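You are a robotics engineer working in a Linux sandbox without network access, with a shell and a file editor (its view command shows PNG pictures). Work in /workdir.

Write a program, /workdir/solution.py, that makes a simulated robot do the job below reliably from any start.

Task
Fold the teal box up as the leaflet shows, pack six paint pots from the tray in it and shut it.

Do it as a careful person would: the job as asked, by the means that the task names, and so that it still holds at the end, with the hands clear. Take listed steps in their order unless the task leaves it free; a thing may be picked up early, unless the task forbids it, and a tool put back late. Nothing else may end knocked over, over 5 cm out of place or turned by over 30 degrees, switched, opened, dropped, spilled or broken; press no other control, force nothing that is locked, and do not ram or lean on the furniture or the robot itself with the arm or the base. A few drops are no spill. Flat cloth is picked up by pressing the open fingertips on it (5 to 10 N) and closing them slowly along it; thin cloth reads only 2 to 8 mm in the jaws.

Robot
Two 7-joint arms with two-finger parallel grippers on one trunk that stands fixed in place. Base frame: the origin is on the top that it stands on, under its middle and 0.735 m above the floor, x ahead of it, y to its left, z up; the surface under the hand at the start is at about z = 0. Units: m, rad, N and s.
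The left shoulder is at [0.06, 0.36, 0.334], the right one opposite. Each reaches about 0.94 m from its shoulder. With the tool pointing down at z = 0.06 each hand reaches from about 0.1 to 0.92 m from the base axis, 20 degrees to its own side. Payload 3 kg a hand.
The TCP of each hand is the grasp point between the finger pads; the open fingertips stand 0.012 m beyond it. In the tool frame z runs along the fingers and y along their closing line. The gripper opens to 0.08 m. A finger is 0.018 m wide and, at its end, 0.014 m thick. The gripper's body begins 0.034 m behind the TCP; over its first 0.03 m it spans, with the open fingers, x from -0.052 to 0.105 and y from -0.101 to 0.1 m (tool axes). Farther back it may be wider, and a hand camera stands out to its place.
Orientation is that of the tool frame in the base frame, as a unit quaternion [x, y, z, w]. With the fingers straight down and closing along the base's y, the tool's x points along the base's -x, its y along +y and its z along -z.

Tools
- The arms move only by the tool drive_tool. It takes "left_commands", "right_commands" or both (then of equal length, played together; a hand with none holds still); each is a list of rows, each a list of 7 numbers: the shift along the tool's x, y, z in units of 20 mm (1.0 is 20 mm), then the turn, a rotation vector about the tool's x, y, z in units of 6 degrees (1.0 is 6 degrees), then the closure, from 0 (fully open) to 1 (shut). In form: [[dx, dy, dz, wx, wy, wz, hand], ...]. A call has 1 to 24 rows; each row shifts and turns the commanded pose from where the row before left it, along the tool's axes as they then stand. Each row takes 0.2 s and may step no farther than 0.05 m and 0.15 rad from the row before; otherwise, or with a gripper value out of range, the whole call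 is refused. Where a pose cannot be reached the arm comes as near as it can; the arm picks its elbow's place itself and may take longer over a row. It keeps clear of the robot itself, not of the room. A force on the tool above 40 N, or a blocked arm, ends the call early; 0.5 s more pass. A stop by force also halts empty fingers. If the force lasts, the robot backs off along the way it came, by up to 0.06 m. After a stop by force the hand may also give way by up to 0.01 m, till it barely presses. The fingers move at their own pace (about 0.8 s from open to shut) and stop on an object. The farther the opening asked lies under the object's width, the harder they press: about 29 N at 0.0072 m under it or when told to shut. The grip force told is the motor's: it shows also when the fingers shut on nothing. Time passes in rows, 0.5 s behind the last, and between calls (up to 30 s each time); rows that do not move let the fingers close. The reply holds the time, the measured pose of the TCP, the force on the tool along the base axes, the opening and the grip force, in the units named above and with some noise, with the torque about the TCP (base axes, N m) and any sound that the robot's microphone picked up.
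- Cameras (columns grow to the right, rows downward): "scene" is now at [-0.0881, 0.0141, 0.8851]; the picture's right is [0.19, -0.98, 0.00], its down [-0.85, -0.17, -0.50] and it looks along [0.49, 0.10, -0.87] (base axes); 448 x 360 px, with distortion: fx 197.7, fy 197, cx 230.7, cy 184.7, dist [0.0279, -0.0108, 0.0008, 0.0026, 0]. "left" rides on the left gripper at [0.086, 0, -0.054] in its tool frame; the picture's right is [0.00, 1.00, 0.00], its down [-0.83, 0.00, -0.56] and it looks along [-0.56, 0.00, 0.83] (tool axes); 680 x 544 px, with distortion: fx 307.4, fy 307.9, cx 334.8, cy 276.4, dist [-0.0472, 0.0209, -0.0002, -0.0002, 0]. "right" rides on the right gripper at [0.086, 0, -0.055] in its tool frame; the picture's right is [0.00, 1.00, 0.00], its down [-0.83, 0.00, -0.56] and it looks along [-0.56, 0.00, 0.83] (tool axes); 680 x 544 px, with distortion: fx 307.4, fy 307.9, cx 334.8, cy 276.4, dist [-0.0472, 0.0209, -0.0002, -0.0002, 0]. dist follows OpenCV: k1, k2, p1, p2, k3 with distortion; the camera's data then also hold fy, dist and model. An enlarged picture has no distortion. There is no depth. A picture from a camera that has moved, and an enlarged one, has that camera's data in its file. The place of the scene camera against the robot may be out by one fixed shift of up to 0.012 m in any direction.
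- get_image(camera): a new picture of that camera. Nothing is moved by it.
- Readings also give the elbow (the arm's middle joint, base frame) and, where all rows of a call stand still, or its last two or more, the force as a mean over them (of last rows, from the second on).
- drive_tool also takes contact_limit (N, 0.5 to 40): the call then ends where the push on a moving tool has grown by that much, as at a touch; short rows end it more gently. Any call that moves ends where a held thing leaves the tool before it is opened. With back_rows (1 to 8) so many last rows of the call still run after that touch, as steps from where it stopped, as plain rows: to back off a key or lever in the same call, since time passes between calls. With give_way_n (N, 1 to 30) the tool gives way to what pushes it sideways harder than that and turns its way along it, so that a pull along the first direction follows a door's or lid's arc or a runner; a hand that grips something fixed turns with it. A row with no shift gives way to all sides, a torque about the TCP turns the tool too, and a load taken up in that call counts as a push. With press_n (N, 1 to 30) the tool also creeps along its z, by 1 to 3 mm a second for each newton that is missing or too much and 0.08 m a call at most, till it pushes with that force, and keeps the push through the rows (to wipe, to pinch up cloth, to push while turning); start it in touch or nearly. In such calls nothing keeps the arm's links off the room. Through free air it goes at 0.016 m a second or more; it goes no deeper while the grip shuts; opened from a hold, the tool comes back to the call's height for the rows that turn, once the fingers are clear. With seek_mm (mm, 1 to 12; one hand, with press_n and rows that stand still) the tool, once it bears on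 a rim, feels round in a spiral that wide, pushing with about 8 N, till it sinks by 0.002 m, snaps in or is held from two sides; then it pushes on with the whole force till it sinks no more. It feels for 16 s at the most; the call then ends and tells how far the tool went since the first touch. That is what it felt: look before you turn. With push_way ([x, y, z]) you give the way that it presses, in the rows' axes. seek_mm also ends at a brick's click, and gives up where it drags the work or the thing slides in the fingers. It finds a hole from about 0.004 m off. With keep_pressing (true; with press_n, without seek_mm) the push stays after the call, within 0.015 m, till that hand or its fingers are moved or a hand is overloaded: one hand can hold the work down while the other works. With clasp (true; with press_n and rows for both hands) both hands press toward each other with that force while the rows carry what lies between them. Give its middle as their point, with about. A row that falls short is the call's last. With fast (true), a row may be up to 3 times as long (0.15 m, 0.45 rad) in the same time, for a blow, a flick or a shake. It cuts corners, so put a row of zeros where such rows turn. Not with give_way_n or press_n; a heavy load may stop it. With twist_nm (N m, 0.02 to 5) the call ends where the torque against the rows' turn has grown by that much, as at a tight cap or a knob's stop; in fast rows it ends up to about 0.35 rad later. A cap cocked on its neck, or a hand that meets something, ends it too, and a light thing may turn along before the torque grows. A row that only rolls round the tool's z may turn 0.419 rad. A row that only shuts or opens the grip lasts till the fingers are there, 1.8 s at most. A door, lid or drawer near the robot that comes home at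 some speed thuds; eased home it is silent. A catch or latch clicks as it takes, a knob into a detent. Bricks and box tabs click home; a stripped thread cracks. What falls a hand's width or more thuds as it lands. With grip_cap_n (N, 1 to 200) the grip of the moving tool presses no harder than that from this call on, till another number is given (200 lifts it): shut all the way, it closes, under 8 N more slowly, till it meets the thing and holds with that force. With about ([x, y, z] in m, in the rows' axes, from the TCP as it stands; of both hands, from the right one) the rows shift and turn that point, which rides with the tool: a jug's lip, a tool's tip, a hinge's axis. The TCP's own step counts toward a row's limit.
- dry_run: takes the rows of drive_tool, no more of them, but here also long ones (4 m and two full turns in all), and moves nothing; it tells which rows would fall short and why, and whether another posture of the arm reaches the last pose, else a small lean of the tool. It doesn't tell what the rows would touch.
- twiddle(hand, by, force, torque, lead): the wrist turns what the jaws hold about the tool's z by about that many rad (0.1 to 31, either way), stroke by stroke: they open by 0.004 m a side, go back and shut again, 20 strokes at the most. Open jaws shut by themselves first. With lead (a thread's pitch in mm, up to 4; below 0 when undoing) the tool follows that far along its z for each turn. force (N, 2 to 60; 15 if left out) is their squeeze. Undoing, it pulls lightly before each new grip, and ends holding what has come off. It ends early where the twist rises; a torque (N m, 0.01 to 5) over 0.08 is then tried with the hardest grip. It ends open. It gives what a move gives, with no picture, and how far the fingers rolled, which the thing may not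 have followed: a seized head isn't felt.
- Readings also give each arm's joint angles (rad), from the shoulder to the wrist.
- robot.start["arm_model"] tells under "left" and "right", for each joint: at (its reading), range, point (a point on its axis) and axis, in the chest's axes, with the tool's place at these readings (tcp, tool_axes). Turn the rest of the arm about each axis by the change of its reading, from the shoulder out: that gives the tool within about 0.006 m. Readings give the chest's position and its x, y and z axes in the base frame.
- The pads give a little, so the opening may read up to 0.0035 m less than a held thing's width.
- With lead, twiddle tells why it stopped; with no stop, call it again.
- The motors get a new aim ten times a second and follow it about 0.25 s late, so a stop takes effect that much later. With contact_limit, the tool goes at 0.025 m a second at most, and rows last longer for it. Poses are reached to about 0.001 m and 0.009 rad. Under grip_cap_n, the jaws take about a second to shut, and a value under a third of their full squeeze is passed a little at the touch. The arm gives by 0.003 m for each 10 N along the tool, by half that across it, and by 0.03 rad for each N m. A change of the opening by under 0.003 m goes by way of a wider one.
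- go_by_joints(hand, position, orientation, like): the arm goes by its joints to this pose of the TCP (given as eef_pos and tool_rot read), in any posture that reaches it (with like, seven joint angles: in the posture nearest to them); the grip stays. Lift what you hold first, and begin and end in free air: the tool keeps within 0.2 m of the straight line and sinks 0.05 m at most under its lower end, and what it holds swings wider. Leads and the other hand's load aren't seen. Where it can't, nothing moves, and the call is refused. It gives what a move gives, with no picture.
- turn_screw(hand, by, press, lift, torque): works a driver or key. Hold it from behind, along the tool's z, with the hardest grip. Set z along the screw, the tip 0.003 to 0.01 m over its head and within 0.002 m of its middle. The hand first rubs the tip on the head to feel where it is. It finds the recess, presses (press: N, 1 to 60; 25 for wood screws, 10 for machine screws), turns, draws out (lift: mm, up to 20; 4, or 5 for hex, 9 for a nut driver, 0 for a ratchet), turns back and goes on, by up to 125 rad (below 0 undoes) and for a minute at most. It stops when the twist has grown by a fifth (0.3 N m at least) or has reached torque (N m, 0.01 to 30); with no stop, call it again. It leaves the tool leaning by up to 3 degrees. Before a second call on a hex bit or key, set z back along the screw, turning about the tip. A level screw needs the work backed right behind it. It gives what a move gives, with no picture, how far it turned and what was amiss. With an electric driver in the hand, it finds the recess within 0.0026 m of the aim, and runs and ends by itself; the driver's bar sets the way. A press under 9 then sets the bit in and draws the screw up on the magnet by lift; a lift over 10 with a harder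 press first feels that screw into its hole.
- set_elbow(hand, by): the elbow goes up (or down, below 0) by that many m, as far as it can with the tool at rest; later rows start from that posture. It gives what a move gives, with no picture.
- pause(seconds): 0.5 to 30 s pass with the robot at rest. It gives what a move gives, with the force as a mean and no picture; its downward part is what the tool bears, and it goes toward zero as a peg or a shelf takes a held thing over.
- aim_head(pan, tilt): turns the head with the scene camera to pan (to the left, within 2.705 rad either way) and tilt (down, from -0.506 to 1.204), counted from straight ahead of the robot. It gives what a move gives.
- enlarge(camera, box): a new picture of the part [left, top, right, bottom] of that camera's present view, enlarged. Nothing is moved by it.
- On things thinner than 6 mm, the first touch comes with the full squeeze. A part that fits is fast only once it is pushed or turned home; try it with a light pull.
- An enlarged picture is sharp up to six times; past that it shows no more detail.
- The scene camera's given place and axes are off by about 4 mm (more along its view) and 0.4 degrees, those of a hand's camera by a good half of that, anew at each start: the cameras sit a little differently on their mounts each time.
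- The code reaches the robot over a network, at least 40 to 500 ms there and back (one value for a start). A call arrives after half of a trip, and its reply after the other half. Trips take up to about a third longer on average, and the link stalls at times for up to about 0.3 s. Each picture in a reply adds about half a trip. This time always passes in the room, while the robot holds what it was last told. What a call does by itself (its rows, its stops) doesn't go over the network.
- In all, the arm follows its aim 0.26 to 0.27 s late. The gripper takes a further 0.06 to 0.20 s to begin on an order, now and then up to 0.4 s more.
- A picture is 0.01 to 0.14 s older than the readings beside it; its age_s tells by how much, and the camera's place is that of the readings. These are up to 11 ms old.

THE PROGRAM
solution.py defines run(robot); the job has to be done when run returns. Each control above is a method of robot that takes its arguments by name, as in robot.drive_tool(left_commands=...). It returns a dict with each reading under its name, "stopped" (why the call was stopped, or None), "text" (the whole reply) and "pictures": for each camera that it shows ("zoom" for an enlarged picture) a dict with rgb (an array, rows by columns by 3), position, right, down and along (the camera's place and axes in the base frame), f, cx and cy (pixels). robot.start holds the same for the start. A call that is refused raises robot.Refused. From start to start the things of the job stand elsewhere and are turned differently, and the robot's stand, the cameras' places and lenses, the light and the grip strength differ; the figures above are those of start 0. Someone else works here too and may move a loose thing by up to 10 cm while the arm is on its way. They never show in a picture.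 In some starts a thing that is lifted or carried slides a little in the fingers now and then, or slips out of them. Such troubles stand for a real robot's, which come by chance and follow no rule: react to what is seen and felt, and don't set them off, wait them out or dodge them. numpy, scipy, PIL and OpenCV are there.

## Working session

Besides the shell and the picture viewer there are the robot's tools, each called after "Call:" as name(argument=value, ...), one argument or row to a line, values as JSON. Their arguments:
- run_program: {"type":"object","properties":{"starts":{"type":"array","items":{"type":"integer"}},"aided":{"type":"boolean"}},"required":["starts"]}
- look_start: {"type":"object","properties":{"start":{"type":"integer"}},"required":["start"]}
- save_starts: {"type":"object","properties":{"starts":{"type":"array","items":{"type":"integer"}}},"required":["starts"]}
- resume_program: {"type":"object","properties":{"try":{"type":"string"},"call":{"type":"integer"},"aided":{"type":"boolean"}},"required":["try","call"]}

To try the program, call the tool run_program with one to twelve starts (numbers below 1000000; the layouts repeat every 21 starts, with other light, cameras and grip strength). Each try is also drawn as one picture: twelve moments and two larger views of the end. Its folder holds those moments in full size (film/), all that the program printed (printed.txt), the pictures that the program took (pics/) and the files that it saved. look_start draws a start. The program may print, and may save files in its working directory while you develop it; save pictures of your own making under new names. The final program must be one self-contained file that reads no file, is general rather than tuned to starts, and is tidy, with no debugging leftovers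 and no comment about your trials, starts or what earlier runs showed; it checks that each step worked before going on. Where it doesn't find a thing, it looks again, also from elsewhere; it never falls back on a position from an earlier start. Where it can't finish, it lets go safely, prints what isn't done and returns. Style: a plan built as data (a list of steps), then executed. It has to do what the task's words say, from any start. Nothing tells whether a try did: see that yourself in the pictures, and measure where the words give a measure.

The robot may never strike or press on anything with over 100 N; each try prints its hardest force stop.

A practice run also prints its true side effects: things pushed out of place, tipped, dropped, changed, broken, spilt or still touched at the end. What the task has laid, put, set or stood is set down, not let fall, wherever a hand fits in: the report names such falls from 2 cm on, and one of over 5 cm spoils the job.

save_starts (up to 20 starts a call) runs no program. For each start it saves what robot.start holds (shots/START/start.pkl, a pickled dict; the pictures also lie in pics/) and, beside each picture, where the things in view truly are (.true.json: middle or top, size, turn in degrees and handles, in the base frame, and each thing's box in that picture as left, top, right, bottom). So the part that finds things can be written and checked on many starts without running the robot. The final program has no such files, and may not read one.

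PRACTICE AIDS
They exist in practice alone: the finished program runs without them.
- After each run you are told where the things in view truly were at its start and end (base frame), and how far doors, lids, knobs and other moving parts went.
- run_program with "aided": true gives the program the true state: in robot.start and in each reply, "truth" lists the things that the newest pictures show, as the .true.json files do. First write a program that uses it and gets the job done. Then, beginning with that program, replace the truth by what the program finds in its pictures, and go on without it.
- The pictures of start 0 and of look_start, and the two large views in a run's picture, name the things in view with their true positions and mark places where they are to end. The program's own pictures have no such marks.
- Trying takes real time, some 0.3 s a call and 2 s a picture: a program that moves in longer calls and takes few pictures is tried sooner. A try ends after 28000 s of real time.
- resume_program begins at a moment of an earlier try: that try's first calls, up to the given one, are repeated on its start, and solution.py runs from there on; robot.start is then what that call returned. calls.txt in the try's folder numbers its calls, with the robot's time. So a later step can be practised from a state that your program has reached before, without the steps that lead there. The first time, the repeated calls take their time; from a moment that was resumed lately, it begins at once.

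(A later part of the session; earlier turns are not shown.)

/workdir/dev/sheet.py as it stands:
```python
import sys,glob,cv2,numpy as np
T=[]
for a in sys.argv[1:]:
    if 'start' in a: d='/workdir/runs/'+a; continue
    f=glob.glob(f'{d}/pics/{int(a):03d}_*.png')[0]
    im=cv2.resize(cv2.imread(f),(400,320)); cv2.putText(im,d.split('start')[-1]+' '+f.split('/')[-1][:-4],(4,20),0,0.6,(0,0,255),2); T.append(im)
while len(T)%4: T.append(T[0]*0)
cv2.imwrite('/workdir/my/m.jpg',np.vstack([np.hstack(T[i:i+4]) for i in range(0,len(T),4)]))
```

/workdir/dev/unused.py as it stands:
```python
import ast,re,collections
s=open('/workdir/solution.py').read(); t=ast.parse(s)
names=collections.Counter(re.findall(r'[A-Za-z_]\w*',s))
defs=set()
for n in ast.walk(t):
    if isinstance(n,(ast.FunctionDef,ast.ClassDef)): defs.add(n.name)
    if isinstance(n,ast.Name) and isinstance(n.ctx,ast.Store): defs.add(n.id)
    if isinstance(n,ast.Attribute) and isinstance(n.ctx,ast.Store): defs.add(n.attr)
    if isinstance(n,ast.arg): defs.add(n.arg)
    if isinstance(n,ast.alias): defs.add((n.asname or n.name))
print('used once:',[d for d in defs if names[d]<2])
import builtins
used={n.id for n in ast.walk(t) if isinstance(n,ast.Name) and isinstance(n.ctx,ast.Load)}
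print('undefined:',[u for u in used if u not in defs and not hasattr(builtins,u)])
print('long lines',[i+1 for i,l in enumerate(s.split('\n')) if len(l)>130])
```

View /workdir/runs/100_start110/film.png

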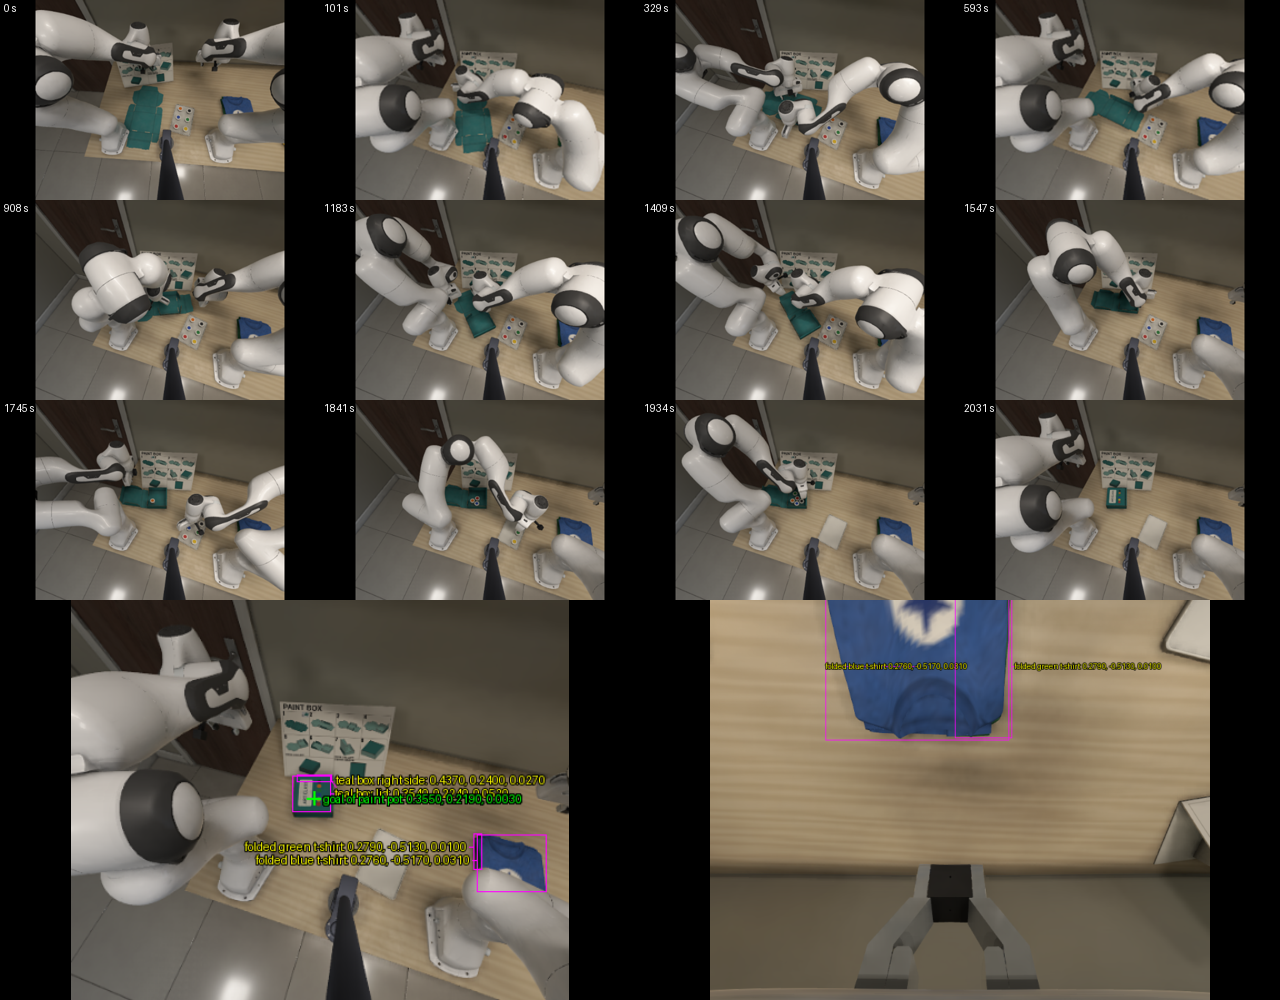

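```bash
cd /workdir; for s in 117 122; do echo $s; grep -n aim_head runs/100_start$s/calls.txt | tr '\n' ';'; echo; ls runs/100_start$s/pics | grep png | sort -n | tail -175 | sed 's/.png//;s/_scene/S/;s/_zoom/z/;s/_left/l/;s/_right/r/' | tr '\n' ' '; echo; done
```

```text
117
4:4 5.8 s aim_head;35:35 46.9 s aim_head;135:135 191.8 s aim_head;587:587 943.3 s aim_head;796:796 1236.1 s aim_head;
581l 582r 587S 588z 589l 590r 596z 597l 598r 605S 606z 607l 608r 622z 623l 624r 631S 632z 633z 634z 635z 641S 642z 643l 644r 658z 659l 660r 665S 666z 667l 668r 674z 675l 676r 682S 683z 684l 690z 691l 699S 700z 701l 702r 708z 709l 710r 719S 720z 721l 722r 728z 729l 730r 736S 737z 738l 739r 749z 750l 751r 752z 753z 754l 755r 786S 787z 788l 789r 790r 795S 796z 797l 798r 803z 804l 805r 806z 807z 808r 809z 810z 811r 818S 819z 820l 821l 826S 827z 828l 833z 834l 835z 836z 837l 838z 839z 840l 845S 846z 847l 848l 855S 856z 857z 858l 859z 860z 861z 862z 867S 868z 869l 870l 875S 876z 877l 882z 883l 884z 885z 886l 887z 888z 889l 894S 895z 896l 897l 902S 903z 904l 909z 910l 911z 912z 913l 914z 915z 916l 921S 922z 923l 928S 929z 930l 935z 936l 937z 938z 939l 940z 941z 942l 947S 948z 949l 954S 955z 956l 961z 962l 963z 964z 965l 973S 974z 975l 976r 998z 999z 1003z 1004l 1008z 1009r 
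122
4:4 6.1 s aim_head;34:34 45.4 s aim_head;140:140 203.8 s aim_head;670:670 981.5 s aim_head;723:723 1042.1 s aim_head;
556l 557r 569z 570l 571r 576S 577z 578l 579r 585z 586l 587r 592S 593z 594l 595r 602z 603l 604r 611S 612z 613l 614r 620z 621l 622r 627S 628z 629r 635z 636r 642S 643z 644l 645r 651z 652l 653r 658S 659z 660l 666z 667l 674S 675z 676l 677r 687z 688l 689r 690z 691z 692l 693r 699S 700z 701l 702r 703r 708S 709z 710z 711l 712z 713z 714z 715z 725S 726z 727l 728l 733S 734z 735l 740z 741l 742z 743z 744l 745z 746z 747l 751S 752z 753l 754l 761S 762z 763z 764l 765z 766z 767z 768z 773S 774z 775l 776l 781S 782z 783l 788z 789l 790z 791z 792l 793z 794z 795l 799S 800z 801l 802l 807S 808z 809l 814z 815l 816z 817z 818l 819z 820z 821l 826S 827z 828l 829l 834S 835z 836l 841z 842l 843z 844z 845l 846z 847z 848l 853S 854z 855l 856l 861S 862z 863l 868z 869l 870z 871z 872l 873z 874z 875l 880S 881z 882l 887S 888z 889l 894z 895l 896z 897z 898l 908S 909z 910l 911r 933z 934z 938z 939l 943z 944r 
```

```bash
cd /workdir; python3 dev/sheet.py 100_start117 848 856 861 964 100_start122 754 762 767 897; sed -n 780,796p runs/100_start117/calls.txt | tr '\n' ';'; echo; sed -n 708,723p runs/100_start122/calls.txt | tr '\n' ';'
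```

```text
780 1213.4 s enlarge;781 1213.5 s enlarge;782 1213.6 s get_image;783 1218.8 s go_by_joints;784 1221.9 s go_by_joints;785 1222.0 s dry_run;786 1223.2 s drive_tool;787 1223.2 s get_image;788 1223.4 s enlarge;789 1223.5 s get_image;790 1223.7 s get_image;791 1227.5 s drive_tool;792 1228.9 s drive_tool;793 1230.7 s drive_tool;794 1233.6 s go_by_joints;795 1235.0 s go_by_joints;796 1236.1 s aim_head;
708 1018.7 s enlarge;709 1018.8 s enlarge;710 1018.9 s get_image;711 1026.9 s go_by_joints;712 1026.9 s dry_run;713 1027.9 s drive_tool;714 1028.0 s get_image;715 1028.0 s enlarge;716 1028.2 s get_image;717 1028.4 s get_image;718 1031.7 s drive_tool;719 1033.1 s drive_tool;720 1034.9 s drive_tool;721 1037.5 s go_by_joints;722 1041.1 s go_by_joints;723 1042.1 s aim_head;
```

View /workdir/my/m.jpg

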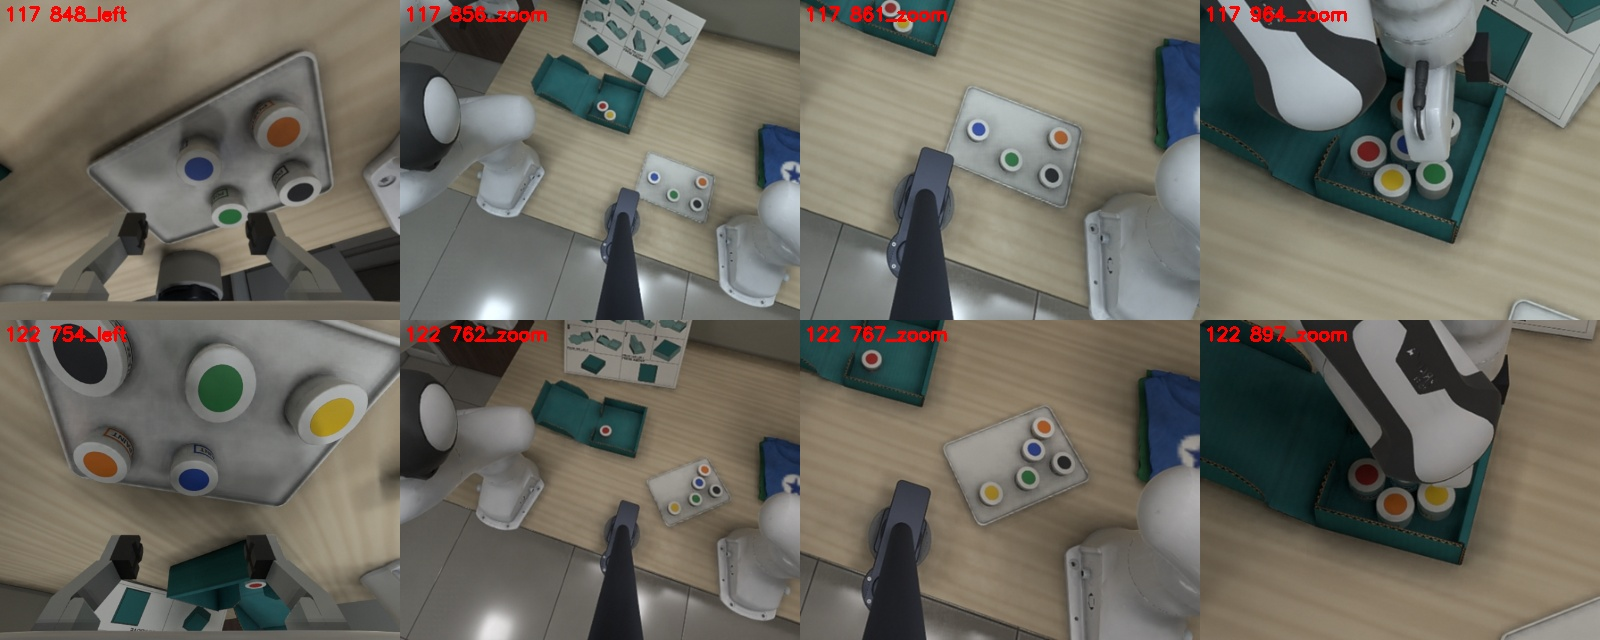

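```bash
cd /workdir; cat src/*.py > solution.py; python3 dev/unused.py; python3 -c "import solution"; rm -rf __pycache__; cp solution.py my/solution_101.py
```

```text
used once: []
undefined: ['stop', 'trouble']
long lines [430, 456, 540, 583, 598, 617, 673, 737, 959, 975, 1002, 1104, 1118, 1138, 1231, 1530]
```

Call:
run_program(
  starts=[124,125,126,127,128,129,130,131,140,141,142,163],
)

```text
start 124: the program ran to its end; ended at 1417 s after 933 calls; force stops 2, the hardest at 40 N; side effects: none; picture: runs/101_start124/film.png
truly, at the start (base frame, m): teal box middle [0.174, 0.186, 0.002], turned -105.0 degrees; paint pot middle [0.187, -0.062, 0.018], turned 51.0 degrees; teal box inside top [0.176, 0.186, 0.003], turned -105.0 degrees; paint pot middle [0.181, -0.159, 0.018], turned 49.0 degrees; paint pot middle [0.227, -0.212, 0.018], turned 21.0 degrees; paint pot middle [0.135, -0.106, 0.018], turned 37.0 degrees; paint pot middle [0.279, -0.167, 0.018], turned 35.0 degrees; paint pot middle [0.233, -0.115, 0.018], turned 23.0 degrees; box leaflet middle [0.649, 0.111, 0.133], turned -97.0 degrees; teal box lid flap middle [0.456, 0.109, 0.002], turned to 0.0 degrees (shut 90.0, open 0.0); teal box lid middle [0.366, 0.134, 0.002], turned to 0.0 degrees (shut 90.0, open 0.0); teal box left lid wing middle [0.396, 0.228, 0.002], turned to 0.0 degrees (shut 90.0, open 0.0); teal box right lid wing middle [0.343, 0.037, 0.002], turned to 0.0 degrees (shut 90.0, open 0.0); teal box back wall middle [0.273, 0.159, 0.002], turned to -0.0 degrees (shut 90.0, open 0.0); teal box left back ear middle [0.301, 0.265, 0.002], turned to 0.0 degrees (shut 90.0, open 0.0); teal box right back ear middle [0.244, 0.054, 0.002], turned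 to 0.0 degrees (shut 90.0, open 0.0)
truly, at the end (base frame, m): teal box middle [0.37, 0.119, 0.002], turned 0.0 degrees; paint pot middle [0.344, 0.157, 0.017], turned 72.0 degrees; teal box inside top [0.37, 0.12, 0.003], turned 0.0 degrees; paint pot middle [0.32, 0.119, 0.017], turned 155.0 degrees; paint pot middle [0.364, 0.118, 0.017], turned 1.0 degrees; paint pot middle [0.34, 0.083, 0.017], turned 8.0 degrees; paint pot middle [0.41, 0.136, 0.017], turned 50.0 degrees; paint pot middle [0.401, 0.094, 0.017], turned 17.0 degrees; folded blue t-shirt middle [0.326, -0.467, 0.031], turned -89.0 degrees; folded green t-shirt middle [0.328, -0.463, 0.01], turned -91.0 degrees; teal box back wall middle [0.371, 0.196, 0.027], turned to 87.8 degrees (shut 90.0, open 0.0); teal box left back ear middle [0.315, 0.192, 0.027], turned to 89.9 degrees (shut 90.0, open 0.0); teal box right back ear middle [0.427, 0.192, 0.027], turned to 89.9 degrees (shut 90.0, open 0.0)
truly, parts that move: teal box lid flap turns from 90 (shut) to 0 (open) degrees: 0 at the start, 0 to 114 on the way, 88.2 at the end; teal box lid turns from 90 (shut) to 0 (open) degrees: 0 at the start, -0.7 to 91.5 on the way, 91.5 at the end; teal box left lid wing turns from 90 (shut) to 0 (open) degrees: 0 at the start, 0 to 165.8 on the way, 89.1 at the end; teal box right lid wing turns from 90 (shut) to 0 (open) degrees: 0 at the start, 0 to 163.5 on the way, 87.8 at the end; teal box back wall turns from 90 (shut) to 0 (open) degrees: -0 at the start, -1.1 to 87.8 on the way, 87.8 at the end; teal box left back ear turns from 90 (shut) to 0 (open) degrees: 0 at the start, -0.9 to 172 on the way, 89.9 at the end; teal box right back ear turns from 90 (shut) to 0 (open) degrees: 0 at the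 start, -1.2 to 172 on the way, 89.9 at the end; teal box left side turns from 90 (shut) to 0 (open) degrees: -0 at the start, -0 to 136.8 on the way, 89.2 at the end
Trying to raise the front wall: the inner wall stands at only 0 degrees
Trying to raise the front wall: the inner wall stands at only 3 degrees
Trying to pack pot 4: a pot is not where it was
The box is folded, packed and shut.

start 125: the program ran to its end; ended at 1646 s after 1027 calls; force stops 2, the hardest at 40 N; side effects: none; picture: runs/101_start125/film.png
truly, at the start (base frame, m): teal box middle [0.103, 0.177, 0.002], turned -127.0 degrees; paint pot middle [0.158, -0.181, 0.018], turned -108.0 degrees; teal box inside top [0.104, 0.176, 0.003], turned -127.0 degrees; paint pot middle [0.228, -0.181, 0.018], turned -80.0 degrees; paint pot middle [0.088, -0.113, 0.018], turned -110.0 degrees; paint pot middle [0.158, -0.113, 0.018], turned -82.0 degrees; paint pot middle [0.088, -0.181, 0.018], turned -96.0 degrees; paint pot middle [0.228, -0.113, 0.018], turned -94.0 degrees; box leaflet middle [0.558, 0.111, 0.133], turned -105.0 degrees; folded blue t-shirt middle [0.276, -0.517, 0.031], turned -89.0 degrees; folded green t-shirt middle [0.279, -0.513, 0.01], turned -91.0 degrees
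truly, at the end (base frame, m): teal box middle [0.316, 0.138, 0.002], turned -12.0 degrees; paint pot middle [0.297, 0.178, 0.017], turned 65.0 degrees; teal box inside top [0.316, 0.14, 0.003], turned -12.0 degrees; paint pot middle [0.265, 0.149, 0.017], turned -172.0 degrees; paint pot middle [0.31, 0.137, 0.017], turned -14.0 degrees; paint pot middle [0.28, 0.107, 0.017], turned -161.0 degrees; paint pot middle [0.358, 0.148, 0.017], turned -149.0 degrees; paint pot middle [0.341, 0.107, 0.017], turned 119.0 degrees; folded blue t-shirt middle [0.276, -0.517, 0.031], turned -89.0 degrees; folded green t-shirt middle [0.279, -0.513, 0.01], turned -91.0 degrees; teal box back wall middle [0.332, 0.214, 0.027], turned to 87.7 degrees (shut 90.0, open 0.0); teal box left back ear middle [0.277, 0.222, 0.027], turned to 89.4 degrees (shut 90.0, open 0.0); teal box right back ear middle [0.386, 0.197, 0.027], turned to 89.9 degrees (shut 90.0, open 0.0); teal box lid middle [0.317, 0.145, 0.053], turned to 91.8 degrees (shut 90.0, open 0.0)
truly, parts that move: teal box left side turns from 90 (shut) to 0 (open) degrees: -0 at the start, -0 to 136.2 on the way, 89.2 at the end; teal box left back ear turns from 90 (shut) to 0 (open) degrees: 0 at the start, -1.7 to 172 on the way, 89.4 at the end; teal box left front ear turns from 90 (shut) to 0 (open) degrees: -0 at the start, -3.4 to 142.6 on the way, 89.6 at the end; teal box left lid wing turns from 90 (shut) to 0 (open) degrees: 0 at the start, 0 to 165.1 on the way, 88.3 at the end; teal box lid turns from 90 (shut) to 0 (open) degrees: 0 at the start, -0.7 to 91.8 on the way, 91.8 at the end; teal box back wall turns from 90 (shut) to 0 (open) degrees: -0 at the start, -1.6 to 87.7 on the way, 87.7 at the end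; teal box right lid wing turns from 90 (shut) to 0 (open) degrees: 0 at the start, 0 to 165.6 on the way, 88.7 at the end; teal box right back ear turns from 90 (shut) to 0 (open) degrees: 0 at the start, -3.8 to 172 on the way, 89.9 at the end
Trying to raise the front wall: the inner wall stands at only 0 degrees
The box is folded, packed and shut.

start 126: the program ran to its end; ended at 1490 s after 910 calls; force stops 2, the hardest at 40 N; side effects: none; picture: runs/101_start126/film.png
truly, at the start (base frame, m): teal box middle [0.14, 0.191, 0.002], turned -61.0 degrees; paint pot middle [0.276, -0.192, 0.018], turned -148.0 degrees; teal box inside top [0.142, 0.192, 0.003], turned -61.0 degrees; paint pot middle [0.221, -0.232, 0.018], turned -134.0 degrees; paint pot middle [0.18, -0.175, 0.018], turned -162.0 degrees; paint pot middle [0.195, -0.079, 0.018], turned -164.0 degrees; paint pot middle [0.139, -0.119, 0.018], turned -150.0 degrees; paint pot middle [0.236, -0.136, 0.018], turned -136.0 degrees; box leaflet middle [0.599, 0.201, 0.133], turned -91.0 degrees; folded blue t-shirt middle [0.326, -0.517, 0.031], turned -89.0 degrees; folded green t-shirt middle [0.329, -0.513, 0.01], turned -91.0 degrees; teal box right lid wing middle [0.365, 0.201, 0.002], turned to 0.0 degrees (shut 90.0, open 0.0); teal box lid flap middle [0.396, 0.331, 0.002], turned to 0.0 degrees (shut 90.0, open 0.0); teal box right back ear middle [0.282, 0.144, 0.002], turned to 0.0 degrees (shut 90.0, open 0.0); teal box lid middle [0.315, 0.286, 0.002], turned to 0.0 degrees (shut 90.0, open 0.0); teal box back wall middle [0.23, 0.24, 0.002], turned to -0.0 degrees (shut 90.0, open 0.0)
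truly, at the end (base frame, m): teal box middle [0.345, 0.121, 0.002], turned 0.0 degrees; folded blue t-shirt middle [0.326, -0.517, 0.031], turned -89.0 degrees; folded green t-shirt middle [0.329, -0.513, 0.01], turned -91.0 degrees; teal box back wall middle [0.345, 0.199, 0.027], turned to 87.5 degrees (shut 90.0, open 0.0); teal box left back ear middle [0.289, 0.195, 0.027], turned to 89.5 degrees (shut 90.0, open 0.0); box leaflet middle [0.599, 0.201, 0.133], turned -91.0 degrees
truly, parts that move: teal box right lid wing turns from 90 (shut) to 0 (open) degrees: 0 at the start, 0 to 164 on the way, 88.2 at the end; teal box lid flap turns from 90 (shut) to 0 (open) degrees: 0 at the start, 0 to 112.4 on the way, 87.5 at the end; teal box right back ear turns from 90 (shut) to 0 (open) degrees: 0 at the start, -5.6 to 172 on the way, 89.5 at the end; teal box lid turns from 90 (shut) to 0 (open) degrees: 0 at the start, -0.6 to 92.1 on the way, 92.1 at the end; teal box back wall turns from 90 (shut) to 0 (open) degrees: -0 at the start, -1.2 to 87.5 on the way, 87.5 at the end; teal box left lid wing turns from 90 (shut) to 0 (open) degrees: 0 at the start, -0.1 to 166 on the way, 89 at the end; teal box left back ear turns from 90 (shut) to 0 (open) degrees: 0 at the start, -1.2 to 169.4 on the way, 89.5 at the end; teal box right side turns from 90 (shut) to 0 (open) degrees: -0 at the start, -0 to 137.4 on the way, 89.2 at the end
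Trying to fold up the right side: stopped in row 8 (right hand): the force on the tool passed its limit at 40 N (the readings are from after the stop); the commanded pose is now the measured one
Trying to crease the right back ear: stopped in row 16 (right hand): the force on the tool passed its limit at 40 N (the readings are from after the stop); the commanded pose is now the measured one
The box is folded, packed and shut.

start 127: the program ran to its end; ended at 1593 s after 1007 calls; force stops 1, the hardest at 40 N; side effects: none; picture: runs/101_start127/film.png
truly, at the start (base frame, m): teal box middle [0.136, 0.187, 0.002], turned -62.0 degrees; paint pot middle [0.214, -0.182, 0.018], turned -1.0 degrees; teal box inside top [0.137, 0.188, 0.003], turned -62.0 degrees; paint pot middle [0.208, -0.112, 0.018], turned -13.0 degrees; paint pot middle [0.134, -0.048, 0.018], turned 1.0 degrees; paint pot middle [0.14, -0.118, 0.018], turned 13.0 degrees; paint pot middle [0.202, -0.042, 0.018], turned 15.0 degrees; paint pot middle [0.146, -0.188, 0.018], turned -15.0 degrees; box leaflet middle [0.539, 0.041, 0.133], turned -108.0 degrees; teal box right lid wing middle [0.361, 0.196, 0.002], turned to 0.0 degrees (shut 90.0, open 0.0); teal box right back ear middle [0.277, 0.139, 0.002], turned to 0.0 degrees (shut 90.0, open 0.0); teal box lid flap middle [0.393, 0.325, 0.002], turned to 0.0 degrees (shut 90.0, open 0.0); teal box lid middle [0.312, 0.281, 0.002], turned to 0.0 degrees (shut 90.0, open 0.0); teal box back wall middle [0.226, 0.235, 0.002], turned to -0.0 degrees (shut 90.0, open 0.0); teal box right side middle [0.188, 0.09, 0.002], turned to -0.0 degrees (shut 90.0, open 0.0)
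truly, at the end (base frame, m): teal box middle [0.31, 0.151, 0.002], turned -7.0 degrees; folded blue t-shirt middle [0.275, -0.467, 0.031], turned -89.0 degrees; folded green t-shirt middle [0.278, -0.463, 0.01], turned -91.0 degrees; teal box back wall middle [0.32, 0.228, 0.027], turned to 87.6 degrees (shut 90.0, open 0.0); teal box right back ear middle [0.375, 0.217, 0.027], turned to 89.7 degrees (shut 90.0, open 0.0); teal box lid middle [0.311, 0.158, 0.052], turned to 92.6 degrees (shut 90.0, open 0.0)
truly, parts that move: teal box right lid wing turns from 90 (shut) to 0 (open) degrees: 0 at the start, 0 to 165.1 on the way, 88.4 at the end; teal box right back ear turns from 90 (shut) to 0 (open) degrees: 0 at the start, -5.1 to 172 on the way, 89.7 at the end; teal box lid flap turns from 90 (shut) to 0 (open) degrees: 0 at the start, 0 to 114.5 on the way, 87.2 at the end; teal box lid turns from 90 (shut) to 0 (open) degrees: 0 at the start, -0.6 to 92.6 on the way, 92.6 at the end; teal box back wall turns from 90 (shut) to 0 (open) degrees: -0 at the start, -1.9 to 87.6 on the way, 87.6 at the end; teal box right side turns from 90 (shut) to 0 (open) degrees: -0 at the start, -0 to 137.2 on the way, 89.3 at the end; teal box left lid wing turns from 90 (shut) to 0 (open) degrees: 0 at the start, 0 to 170.3 on the way, 93.2 at the end; teal box left back ear turns from 90 (shut) to 0 (open) degrees: 0 at the start, -3.8 to 172 on the way, 89.7 at the end
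Trying to fold up the left wing: the left hand fell short of its aim
Trying to pack pot 4: a pot is not where it was
The box is folded, packed and shut.

start 128: the program ran to its end; ended at 1322 s after 838 calls; force stops 0; side effects: none; picture: runs/101_start128/film.png
truly, at the start (base frame, m): teal box middle [0.275, 0.22, 0.002], turned -21.0 degrees; paint pot middle [0.133, -0.172, 0.018], turned 76.0 degrees; teal box inside top [0.275, 0.221, 0.003], turned -21.0 degrees; paint pot middle [0.202, -0.184, 0.018], turned 88.0 degrees; paint pot middle [0.271, -0.197, 0.018], turned 60.0 degrees; paint pot middle [0.214, -0.117, 0.018], turned 62.0 degrees; paint pot middle [0.145, -0.105, 0.018], turned 90.0 degrees; paint pot middle [0.283, -0.13, 0.018], turned 74.0 degrees; box leaflet middle [0.554, 0.056, 0.133], turned -107.0 degrees; teal box right side middle [0.377, 0.181, 0.002], turned to -0.0 degrees (shut 90.0, open 0.0); teal box right front ear middle [0.341, 0.085, 0.002], turned to -0.0 degrees (shut 90.0, open 0.0); teal box right back ear middle [0.413, 0.276, 0.002], turned to 0.0 degrees (shut 90.0, open 0.0); folded blue t-shirt middle [0.326, -0.467, 0.031], turned -89.0 degrees; teal box right lid wing middle [0.439, 0.374, 0.002], turned to 0.0 degrees (shut 90.0, open 0.0); folded green t-shirt middle [0.328, -0.463, 0.01], turned -91.0 degrees; teal box front wall middle [0.238, 0.124, 0.002], turned to -0.0 degrees (shut 90.0, open 0.0)
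truly, at the end (base frame, m): teal box middle [0.326, 0.135, 0.002], turned -6.0 degrees; paint pot middle [0.302, 0.175, 0.017], turned -126.0 degrees; teal box inside top [0.326, 0.137, 0.003], turned -6.0 degrees; paint pot middle [0.275, 0.142, 0.017], turned -148.0 degrees; paint pot middle [0.321, 0.134, 0.017], turned 69.0 degrees; paint pot middle [0.293, 0.101, 0.017], turned 66.0 degrees; paint pot middle [0.368, 0.15, 0.017], turned 8.0 degrees; paint pot middle [0.353, 0.105, 0.017], turned 91.0 degrees; folded blue t-shirt middle [0.326, -0.467, 0.031], turned -89.0 degrees; folded green t-shirt middle [0.328, -0.463, 0.01], turned -91.0 degrees; teal box back wall middle [0.333, 0.213, 0.027], turned to 87.5 degrees (shut 90.0, open 0.0); teal box left back ear middle [0.277, 0.214, 0.027], turned to 89.5 degrees (shut 90.0, open 0.0); teal box right back ear middle [0.388, 0.203, 0.027], turned to 89.5 degrees (shut 90.0, open 0.0); teal box lid middle [0.326, 0.142, 0.052], turned to 92.5 degrees (shut 90.0, open 0.0)
truly, parts that move: teal box right side turns from 90 (shut) to 0 (open) degrees: -0 at the start, -0 to 137.5 on the way, 89.3 at the end; teal box right front ear turns from 90 (shut) to 0 (open) degrees: -0 at the start, -0.7 to 143.4 on the way, 89.6 at the end; teal box right back ear turns from 90 (shut) to 0 (open) degrees: 0 at the start, -5.9 to 172 on the way, 89.5 at the end; teal box right lid wing turns from 90 (shut) to 0 (open) degrees: 0 at the start, 0 to 164.2 on the way, 88.1 at the end; teal box front wall turns from 90 (shut) to 0 (open) degrees: -0 at the start, -0.1 to 98.2 on the way, 89.4 at the end; teal box lid flap turns from 90 (shut) to 0 (open) degrees: 0 at the start, 0 to 115.9 on the way, 87.2 at the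 end; teal box lid turns from 90 (shut) to 0 (open) degrees: 0 at the start, -0.7 to 92.5 on the way, 92.5 at the end; teal box left lid wing turns from 90 (shut) to 0 (open) degrees: 0 at the start, 0 to 167.6 on the way, 89.6 at the end
Trying to raise the front wall: the inner wall stands at only 6 degrees
The box is folded, packed and shut.

start 129: the program ran to its end; ended at 1308 s after 889 calls; force stops 0; side effects: none; picture: runs/101_start129/film.png
truly, at the start (base frame, m): teal box middle [0.079, 0.175, 0.002], turned -81.0 degrees; paint pot middle [0.134, -0.117, 0.018], turned 25.0 degrees; teal box inside top [0.081, 0.176, 0.003], turned -81.0 degrees; paint pot middle [0.202, -0.24, 0.018], turned 9.0 degrees; paint pot middle [0.228, -0.145, 0.018], turned 11.0 degrees; paint pot middle [0.194, -0.084, 0.018], turned 39.0 degrees; paint pot middle [0.262, -0.207, 0.018], turned 23.0 degrees; paint pot middle [0.168, -0.178, 0.018], turned 37.0 degrees; box leaflet middle [0.589, 0.08, 0.133], turned -90.0 degrees; teal box lid flap middle [0.367, 0.22, 0.002], turned to 0.0 degrees (shut 90.0, open 0.0); teal box right lid wing middle [0.294, 0.109, 0.002], turned to 0.0 degrees (shut 90.0, open 0.0); teal box lid middle [0.276, 0.206, 0.002], turned to 0.0 degrees (shut 90.0, open 0.0); folded blue t-shirt middle [0.326, -0.517, 0.031], turned -89.0 degrees; folded green t-shirt middle [0.329, -0.513, 0.01], turned -91.0 degrees; teal box right back ear middle [0.196, 0.083, 0.002], turned to 0.0 degrees (shut 90.0, open 0.0); teal box left lid wing middle [0.264, 0.304, 0.002], turned to 0.0 degrees (shut 90.0, open 0.0)
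truly, at the end (base frame, m): teal box middle [0.341, 0.15, 0.002], turned 1.0 degrees; folded blue t-shirt middle [0.326, -0.517, 0.031], turned -89.0 degrees; folded green t-shirt middle [0.329, -0.513, 0.01], turned -91.0 degrees; teal box back wall middle [0.339, 0.228, 0.027], turned to 87.5 degrees (shut 90.0, open 0.0); teal box left back ear middle [0.283, 0.222, 0.027], turned to 89.4 degrees (shut 90.0, open 0.0); teal box lid middle [0.341, 0.157, 0.052], turned to 92.9 degrees (shut 90.0, open 0.0); teal box right lid wing middle [0.421, 0.156, 0.033], turned to 88.3 degrees (shut 90.0, open 0.0)
truly, parts that move: teal box lid flap turns from 90 (shut) to 0 (open) degrees: 0 at the start, 0 to 117.4 on the way, 86.9 at the end; teal box right lid wing turns from 90 (shut) to 0 (open) degrees: 0 at the start, 0 to 166.2 on the way, 88.3 at the end; teal box lid turns from 90 (shut) to 0 (open) degrees: 0 at the start, -0.6 to 92.9 on the way, 92.9 at the end; teal box right back ear turns from 90 (shut) to 0 (open) degrees: 0 at the start, -3.3 to 172 on the way, 89.5 at the end; teal box left lid wing turns from 90 (shut) to 0 (open) degrees: 0 at the start, 0 to 167.6 on the way, 88.8 at the end; teal box left back ear turns from 90 (shut) to 0 (open) degrees: 0 at the start, -3.5 to 171.7 on the way, 89.4 at the end; teal box back wall turns from 90 (shut) to 0 (open) degrees: -0 at the start, -1.3 to 87.5 on the way, 87.5 at the end; teal box right side turns from 90 (shut) to 0 (open) degrees: -0 at the start, -0 to 136.2 on the way, 89.3 at the end
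The box is folded, packed and shut.

start 130: the program ran to its end; ended at 1410 s after 885 calls; force stops 2, the hardest at 40 N; side effects: none; picture: runs/101_start130/film.png
truly, at the start (base frame, m): teal box middle [0.152, 0.168, 0.002], turned -92.0 degrees; paint pot middle [0.098, -0.146, 0.018], turned 74.0 degrees; teal box inside top [0.154, 0.168, 0.003], turned -92.0 degrees; paint pot middle [0.181, -0.094, 0.018], turned 60.0 degrees; paint pot middle [0.249, -0.109, 0.018], turned 72.0 degrees; paint pot middle [0.112, -0.079, 0.018], turned 88.0 degrees; paint pot middle [0.235, -0.176, 0.018], turned 58.0 degrees; paint pot middle [0.166, -0.161, 0.018], turned 86.0 degrees; box leaflet middle [0.62, 0.112, 0.133], turned -97.0 degrees; teal box lid flap middle [0.444, 0.158, 0.002], turned to 0.0 degrees (shut 90.0, open 0.0); teal box right lid wing middle [0.351, 0.062, 0.002], turned to 0.0 degrees (shut 90.0, open 0.0); teal box lid middle [0.352, 0.161, 0.002], turned to 0.0 degrees (shut 90.0, open 0.0); folded blue t-shirt middle [0.325, -0.467, 0.031], turned -89.0 degrees; folded green t-shirt middle [0.328, -0.463, 0.01], turned -91.0 degrees; teal box right back ear middle [0.25, 0.055, 0.002], turned to 0.0 degrees (shut 90.0, open 0.0); teal box left lid wing middle [0.358, 0.26, 0.002], turned to 0.0 degrees (shut 90.0, open 0.0)
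truly, at the end (base frame, m): teal box middle [0.369, 0.12, 0.002], turned -1.0 degrees; folded blue t-shirt middle [0.325, -0.467, 0.031], turned -89.0 degrees; folded green t-shirt middle [0.328, -0.463, 0.01], turned -91.0 degrees; teal box back wall middle [0.37, 0.198, 0.027], turned to 87.5 degrees (shut 90.0, open 0.0); teal box left back ear middle [0.314, 0.194, 0.027], turned to 89.5 degrees (shut 90.0, open 0.0)
truly, parts that move: teal box lid flap turns from 90 (shut) to 0 (open) degrees: 0 at the start, 0 to 117 on the way, 87.8 at the end; teal box right lid wing turns from 90 (shut) to 0 (open) degrees: 0 at the start, 0 to 164.5 on the way, 88.5 at the end; teal box lid turns from 90 (shut) to 0 (open) degrees: 0 at the start, -0.8 to 91.8 on the way, 91.8 at the end; teal box right back ear turns from 90 (shut) to 0 (open) degrees: 0 at the start, -2 to 172 on the way, 89.5 at the end; teal box left lid wing turns from 90 (shut) to 0 (open) degrees: 0 at the start, 0 to 169.3 on the way, 90.3 at the end; teal box left back ear turns from 90 (shut) to 0 (open) degrees: 0 at the start, -3.7 to 170.1 on the way, 89.5 at the end; teal box left side turns from 90 (shut) to 0 (open) degrees: -0 at the start, -0 to 136.4 on the way, 89.2 at the end; teal box back wall turns from 90 (shut) to 0 (open) degrees: -0 at the start, -1.3 to 87.5 on the way, 87.5 at the end
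Trying to pack pot 5: stopped in row 3 (left hand): the held thing left the tool; the commanded pose is now the measured one
Trying to pack pot 5: a pot is not where it was
The box is folded, packed and shut.

start 131: the program ran to its end; ended at 1692 s after 1081 calls; force stops 2, the hardest at 40 N; side effects: none; picture: runs/101_start131/film.png
truly, at the start (base frame, m): teal box middle [0.141, 0.18, 0.002], turned -93.0 degrees; paint pot middle [0.105, -0.131, 0.018], turned -108.0 degrees; teal box inside top [0.143, 0.18, 0.003], turned -93.0 degrees; paint pot middle [0.255, -0.093, 0.018], turned -106.0 degrees; paint pot middle [0.173, -0.145, 0.018], turned -120.0 degrees; paint pot middle [0.242, -0.159, 0.018], turned -92.0 degrees; paint pot middle [0.118, -0.065, 0.018], turned -122.0 degrees; paint pot middle [0.187, -0.079, 0.018], turned -94.0 degrees; box leaflet middle [0.565, 0.191, 0.133], turned -77.0 degrees; teal box lid flap middle [0.432, 0.163, 0.002], turned to 0.0 degrees (shut 90.0, open 0.0); teal box left lid wing middle [0.349, 0.267, 0.002], turned to 0.0 degrees (shut 90.0, open 0.0); teal box lid middle [0.34, 0.168, 0.002], turned to 0.0 degrees (shut 90.0, open 0.0); folded blue t-shirt middle [0.275, -0.517, 0.031], turned -89.0 degrees; folded green t-shirt middle [0.278, -0.513, 0.01], turned -91.0 degrees; tray middle [0.18, -0.112, 0.005], turned -102.0 degrees
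truly, at the end (base frame, m): teal box middle [0.313, 0.179, 0.002], turned 6.0 degrees; paint pot middle [0.282, 0.212, 0.017], turned -145.0 degrees; teal box inside top [0.313, 0.18, 0.003], turned 6.0 degrees; paint pot middle [0.262, 0.174, 0.017], turned -103.0 degrees; paint pot middle [0.308, 0.178, 0.017], turned -75.0 degrees; paint pot middle [0.289, 0.141, 0.017], turned -63.0 degrees; paint pot middle [0.351, 0.202, 0.017], turned 101.0 degrees; paint pot middle [0.345, 0.161, 0.017], turned -112.0 degrees; folded blue t-shirt middle [0.275, -0.517, 0.031], turned -89.0 degrees; folded green t-shirt middle [0.278, -0.513, 0.01], turned -91.0 degrees; teal box right back ear middle [0.361, 0.258, 0.027], turned to 89.4 degrees (shut 90.0, open 0.0); teal box back wall middle [0.305, 0.256, 0.027], turned to 87.5 degrees (shut 90.0, open 0.0); teal box left back ear middle [0.25, 0.246, 0.027], turned to 89.4 degrees (shut 90.0, open 0.0); teal box lid middle [0.313, 0.186, 0.052], turned to 92.9 degrees (shut 90.0, open 0.0); teal box right lid wing middle [0.393, 0.192, 0.032], turned to 88.0 degrees (shut 90.0, open 0.0); teal box right side middle [0.397, 0.188, 0.027], turned to 89.3 degrees (shut 90.0, open 0.0)
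truly, parts that move: teal box lid flap turns from 90 (shut) to 0 (open) degrees: 0 at the start, 0 to 113.6 on the way, 86.8 at the end; teal box left lid wing turns from 90 (shut) to 0 (open) degrees: 0 at the start, 0 to 168.2 on the way, 89.2 at the end; teal box lid turns from 90 (shut) to 0 (open) degrees: 0 at the start, -0.6 to 92.9 on the way, 92.9 at the end; teal box left back ear turns from 90 (shut) to 0 (open) degrees: 0 at the start, -1 to 171.1 on the way, 89.4 at the end; teal box left side turns from 90 (shut) to 0 (open) degrees: -0 at the start, -0 to 136.7 on the way, 89.6 at the end; teal box right lid wing turns from 90 (shut) to 0 (open) degrees: 0 at the start, -0.1 to 164.6 on the way, 88 at the end; teal box back wall turns from 90 (shut) to 0 (open) degrees: -0 at the start, -1.3 to 87.5 on the way, 87.5 at the end; teal box right back ear turns from 90 (shut) to 0 (open) degrees: 0 at the start, -4.8 to 172 on the way, 89.4 at the end
Trying to fold up the right side: stopped in row 2 (left hand): the force on the tool passed its limit at 40 N (the readings are from after the stop); the commanded pose is now the measured one
Trying to raise the front wall: the inner wall stands at only 1 degrees
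Trying to raise the front wall: the inner wall stands at only 3 degrees
Trying to crease the right back ear: stopped in row 17 (right hand): the force on the tool passed its limit at 40 N (the readings are from after the stop); the commanded pose is now the measured one
The box is folded, packed and shut.

start 140: the program ran to its end; ended at 1578 s after 843 calls; force stops 1, the hardest at 40 N; side effects: none; picture: runs/101_start140/film.png
truly, at the start (base frame, m): teal box middle [0.185, 0.128, 0.002], turned -68.0 degrees; paint pot middle [0.113, -0.247, 0.018], turned -165.0 degrees; teal box inside top [0.187, 0.129, 0.003], turned -68.0 degrees; paint pot middle [0.169, -0.102, 0.018], turned 165.0 degrees; paint pot middle [0.181, -0.241, 0.018], turned -179.0 degrees; paint pot middle [0.101, -0.108, 0.018], turned 179.0 degrees; paint pot middle [0.107, -0.178, 0.018], turned 167.0 degrees; paint pot middle [0.175, -0.171, 0.018], turned -167.0 degrees; box leaflet middle [0.628, 0.021, 0.133], turned -98.0 degrees; teal box right lid wing middle [0.41, 0.113, 0.002], turned to 0.0 degrees (shut 90.0, open 0.0); teal box right back ear middle [0.321, 0.065, 0.002], turned to 0.0 degrees (shut 90.0, open 0.0); teal box lid flap middle [0.455, 0.239, 0.002], turned to 0.0 degrees (shut 90.0, open 0.0); teal box lid middle [0.369, 0.204, 0.002], turned to 0.0 degrees (shut 90.0, open 0.0); teal box right side middle [0.227, 0.027, 0.002], turned to -0.0 degrees (shut 90.0, open 0.0); teal box back wall middle [0.28, 0.167, 0.002], turned to -0.0 degrees (shut 90.0, open 0.0)
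truly, at the end (base frame, m): teal box middle [0.368, 0.12, 0.002], turned 0.0 degrees; paint pot middle [0.34, 0.157, 0.017], turned 126.0 degrees; teal box inside top [0.368, 0.122, 0.003], turned 0.0 degrees; paint pot middle [0.319, 0.123, 0.017], turned -176.0 degrees; paint pot middle [0.364, 0.119, 0.017], turned 165.0 degrees; paint pot middle [0.34, 0.083, 0.017], turned 175.0 degrees; paint pot middle [0.41, 0.139, 0.017], turned -160.0 degrees; paint pot middle [0.399, 0.094, 0.017], turned 122.0 degrees; folded blue t-shirt middle [0.325, -0.517, 0.031], turned -89.0 degrees; folded green t-shirt middle [0.328, -0.513, 0.01], turned -91.0 degrees; teal box back wall middle [0.368, 0.198, 0.027], turned to 87.5 degrees (shut 90.0, open 0.0); teal box left back ear middle [0.312, 0.193, 0.027], turned to 89.5 degrees (shut 90.0, open 0.0); teal box right back ear middle [0.424, 0.194, 0.027], turned to 89.6 degrees (shut 90.0, open 0.0)
truly, parts that move: teal box right lid wing turns from 90 (shut) to 0 (open) degrees: 0 at the start, 0 to 163.5 on the way, 89 at the end; teal box right back ear turns from 90 (shut) to 0 (open) degrees: 0 at the start, -3.8 to 172 on the way, 89.6 at the end; teal box lid flap turns from 90 (shut) to 0 (open) degrees: 0 at the start, 0 to 107.4 on the way, 87.2 at the end; teal box lid turns from 90 (shut) to 0 (open) degrees: 0 at the start, -0.5 to 92.5 on the way, 92.5 at the end; teal box right side turns from 90 (shut) to 0 (open) degrees: -0 at the start, -0 to 136.4 on the way, 89.3 at the end; teal box back wall turns from 90 (shut) to 0 (open) degrees: -0 at the start, -1.4 to 87.5 on the way, 87.5 at the end; teal box left lid wing turns from 90 (shut) to 0 (open) degrees: 0 at the start, 0 to 166.1 on the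 way, 90.3 at the end; teal box left back ear turns from 90 (shut) to 0 (open) degrees: 0 at the start, -1.1 to 169.4 on the way, 89.5 at the end
Trying to fold up the flap: stopped in row 24 (right hand): the force on the tool passed its limit at 40 N (the readings are from after the stop); the commanded pose is now the measured one
Trying to pack pot 5: a pot is not where it was
The box is folded, packed and shut.

start 141: the program ran to its end; ended at 1476 s after 835 calls; force stops 4, the hardest at 40 N; side effects: none; picture: runs/101_start141/film.png
truly, at the start (base frame, m): teal box middle [0.185, 0.111, 0.002], turned -89.0 degrees; paint pot middle [0.141, -0.125, 0.018], turned 67.0 degrees; teal box inside top [0.186, 0.111, 0.003], turned -89.0 degrees; paint pot middle [0.071, -0.119, 0.018], turned 95.0 degrees; paint pot middle [0.204, -0.199, 0.018], turned 65.0 degrees; paint pot middle [0.211, -0.132, 0.018], turned 79.0 degrees; paint pot middle [0.065, -0.187, 0.018], turned 81.0 degrees; paint pot middle [0.135, -0.193, 0.018], turned 93.0 degrees; box leaflet middle [0.64, 0.09, 0.133], turned -87.0 degrees; folded blue t-shirt middle [0.326, -0.517, 0.031], turned -89.0 degrees; folded green t-shirt middle [0.329, -0.513, 0.01], turned -91.0 degrees; teal box right lid wing middle [0.388, 0.015, 0.002], turned to 0.0 degrees (shut 90.0, open 0.0); teal box lid flap middle [0.476, 0.115, 0.002], turned to 0.0 degrees (shut 90.0, open 0.0); teal box lid middle [0.384, 0.113, 0.002], turned to 0.0 degrees (shut 90.0, open 0.0); teal box right back ear middle [0.288, 0.003, 0.002], turned to 0.0 degrees (shut 90.0, open 0.0); teal box left lid wing middle [0.386, 0.212, 0.002], turned to 0.0 degrees (shut 90.0, open 0.0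)
truly, at the end (base frame, m): teal box middle [0.368, 0.123, 0.002], turned 1.0 degrees; folded blue t-shirt middle [0.326, -0.517, 0.031], turned -89.0 degrees; folded green t-shirt middle [0.329, -0.513, 0.01], turned -91.0 degrees; teal box back wall middle [0.367, 0.2, 0.027], turned to 87.5 degrees (shut 90.0, open 0.0); teal box right back ear middle [0.423, 0.197, 0.027], turned to 89.5 degrees (shut 90.0, open 0.0)
truly, parts that move: teal box right lid wing turns from 90 (shut) to 0 (open) degrees: 0 at the start, -0.1 to 164.7 on the way, 88.7 at the end; teal box lid flap turns from 90 (shut) to 0 (open) degrees: 0 at the start, 0 to 116.9 on the way, 87.2 at the end; teal box lid turns from 90 (shut) to 0 (open) degrees: 0 at the start, -0.6 to 92.4 on the way, 92.4 at the end; teal box right back ear turns from 90 (shut) to 0 (open) degrees: 0 at the start, -3 to 172 on the way, 89.5 at the end; teal box left lid wing turns from 90 (shut) to 0 (open) degrees: 0 at the start, 0 to 167.7 on the way, 90.2 at the end; teal box left back ear turns from 90 (shut) to 0 (open) degrees: 0 at the start, -1.1 to 169.4 on the way, 89.5 at the end; teal box back wall turns from 90 (shut) to 0 (open) degrees: -0 at the start, -1.2 to 87.5 on the way, 87.5 at the end; teal box right side turns from 90 (shut) to 0 (open) degrees: -0 at the start, -0.1 to 136.1 on the way, 89.2 at the end
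The box is folded, packed and shut.

start 142: the program ran to its end; ended at 1500 s after 958 calls; force stops 2, the hardest at 40 N; side effects: none; picture: runs/101_start142/film.png
truly, at the start (base frame, m): teal box middle [0.118, 0.202, 0.002], turned -80.0 degrees; paint pot middle [0.165, -0.07, 0.018], turned 36.0 degrees; teal box inside top [0.119, 0.202, 0.003], turned -80.0 degrees; paint pot middle [0.133, -0.008, 0.018], turned 24.0 degrees; paint pot middle [0.225, -0.038, 0.018], turned 10.0 degrees; paint pot middle [0.193, 0.024, 0.018], turned 38.0 degrees; paint pot middle [0.197, -0.132, 0.018], turned 8.0 degrees; paint pot middle [0.258, -0.1, 0.018], turned 22.0 degrees; box leaflet middle [0.624, 0.146, 0.133], turned -101.0 degrees; teal box lid flap middle [0.405, 0.252, 0.002], turned to 0.0 degrees (shut 90.0, open 0.0); teal box lid middle [0.314, 0.236, 0.002], turned to 0.0 degrees (shut 90.0, open 0.0); teal box right lid wing middle [0.334, 0.139, 0.002], turned to 0.0 degrees (shut 90.0, open 0.0); folded blue t-shirt middle [0.326, -0.367, 0.031], turned -89.0 degrees; folded green t-shirt middle [0.328, -0.363, 0.01], turned -91.0 degrees; teal box left lid wing middle [0.3, 0.334, 0.002], turned to 0.0 degrees (shut 90.0, open 0.0); teal box back wall middle [0.218, 0.219, 0.002], turned to -0.0 degrees (shut 90.0, open 0.0)
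truly, at the end (base frame, m): teal box middle [0.367, 0.12, 0.002], turned 1.0 degrees; paint pot middle [0.339, 0.156, 0.017], turned 60.0 degrees; teal box inside top [0.367, 0.121, 0.003], turned 1.0 degrees; paint pot middle [0.316, 0.122, 0.017], turned 21.0 degrees; paint pot middle [0.362, 0.12, 0.017], turned 9.0 degrees; paint pot middle [0.338, 0.083, 0.017], turned 72.0 degrees; paint pot middle [0.405, 0.139, 0.017], turned 58.0 degrees; paint pot middle [0.397, 0.094, 0.017], turned 5.0 degrees; folded blue t-shirt middle [0.326, -0.367, 0.031], turned -89.0 degrees; folded green t-shirt middle [0.328, -0.363, 0.01], turned -91.0 degrees; teal box back wall middle [0.365, 0.197, 0.027], turned to 87.6 degrees (shut 90.0, open 0.0); teal box right back ear middle [0.421, 0.194, 0.027], turned to 89.6 degrees (shut 90.0, open 0.0); teal box left back ear middle [0.31, 0.192, 0.027], turned to 89.6 degrees (shut 90.0, open 0.0)
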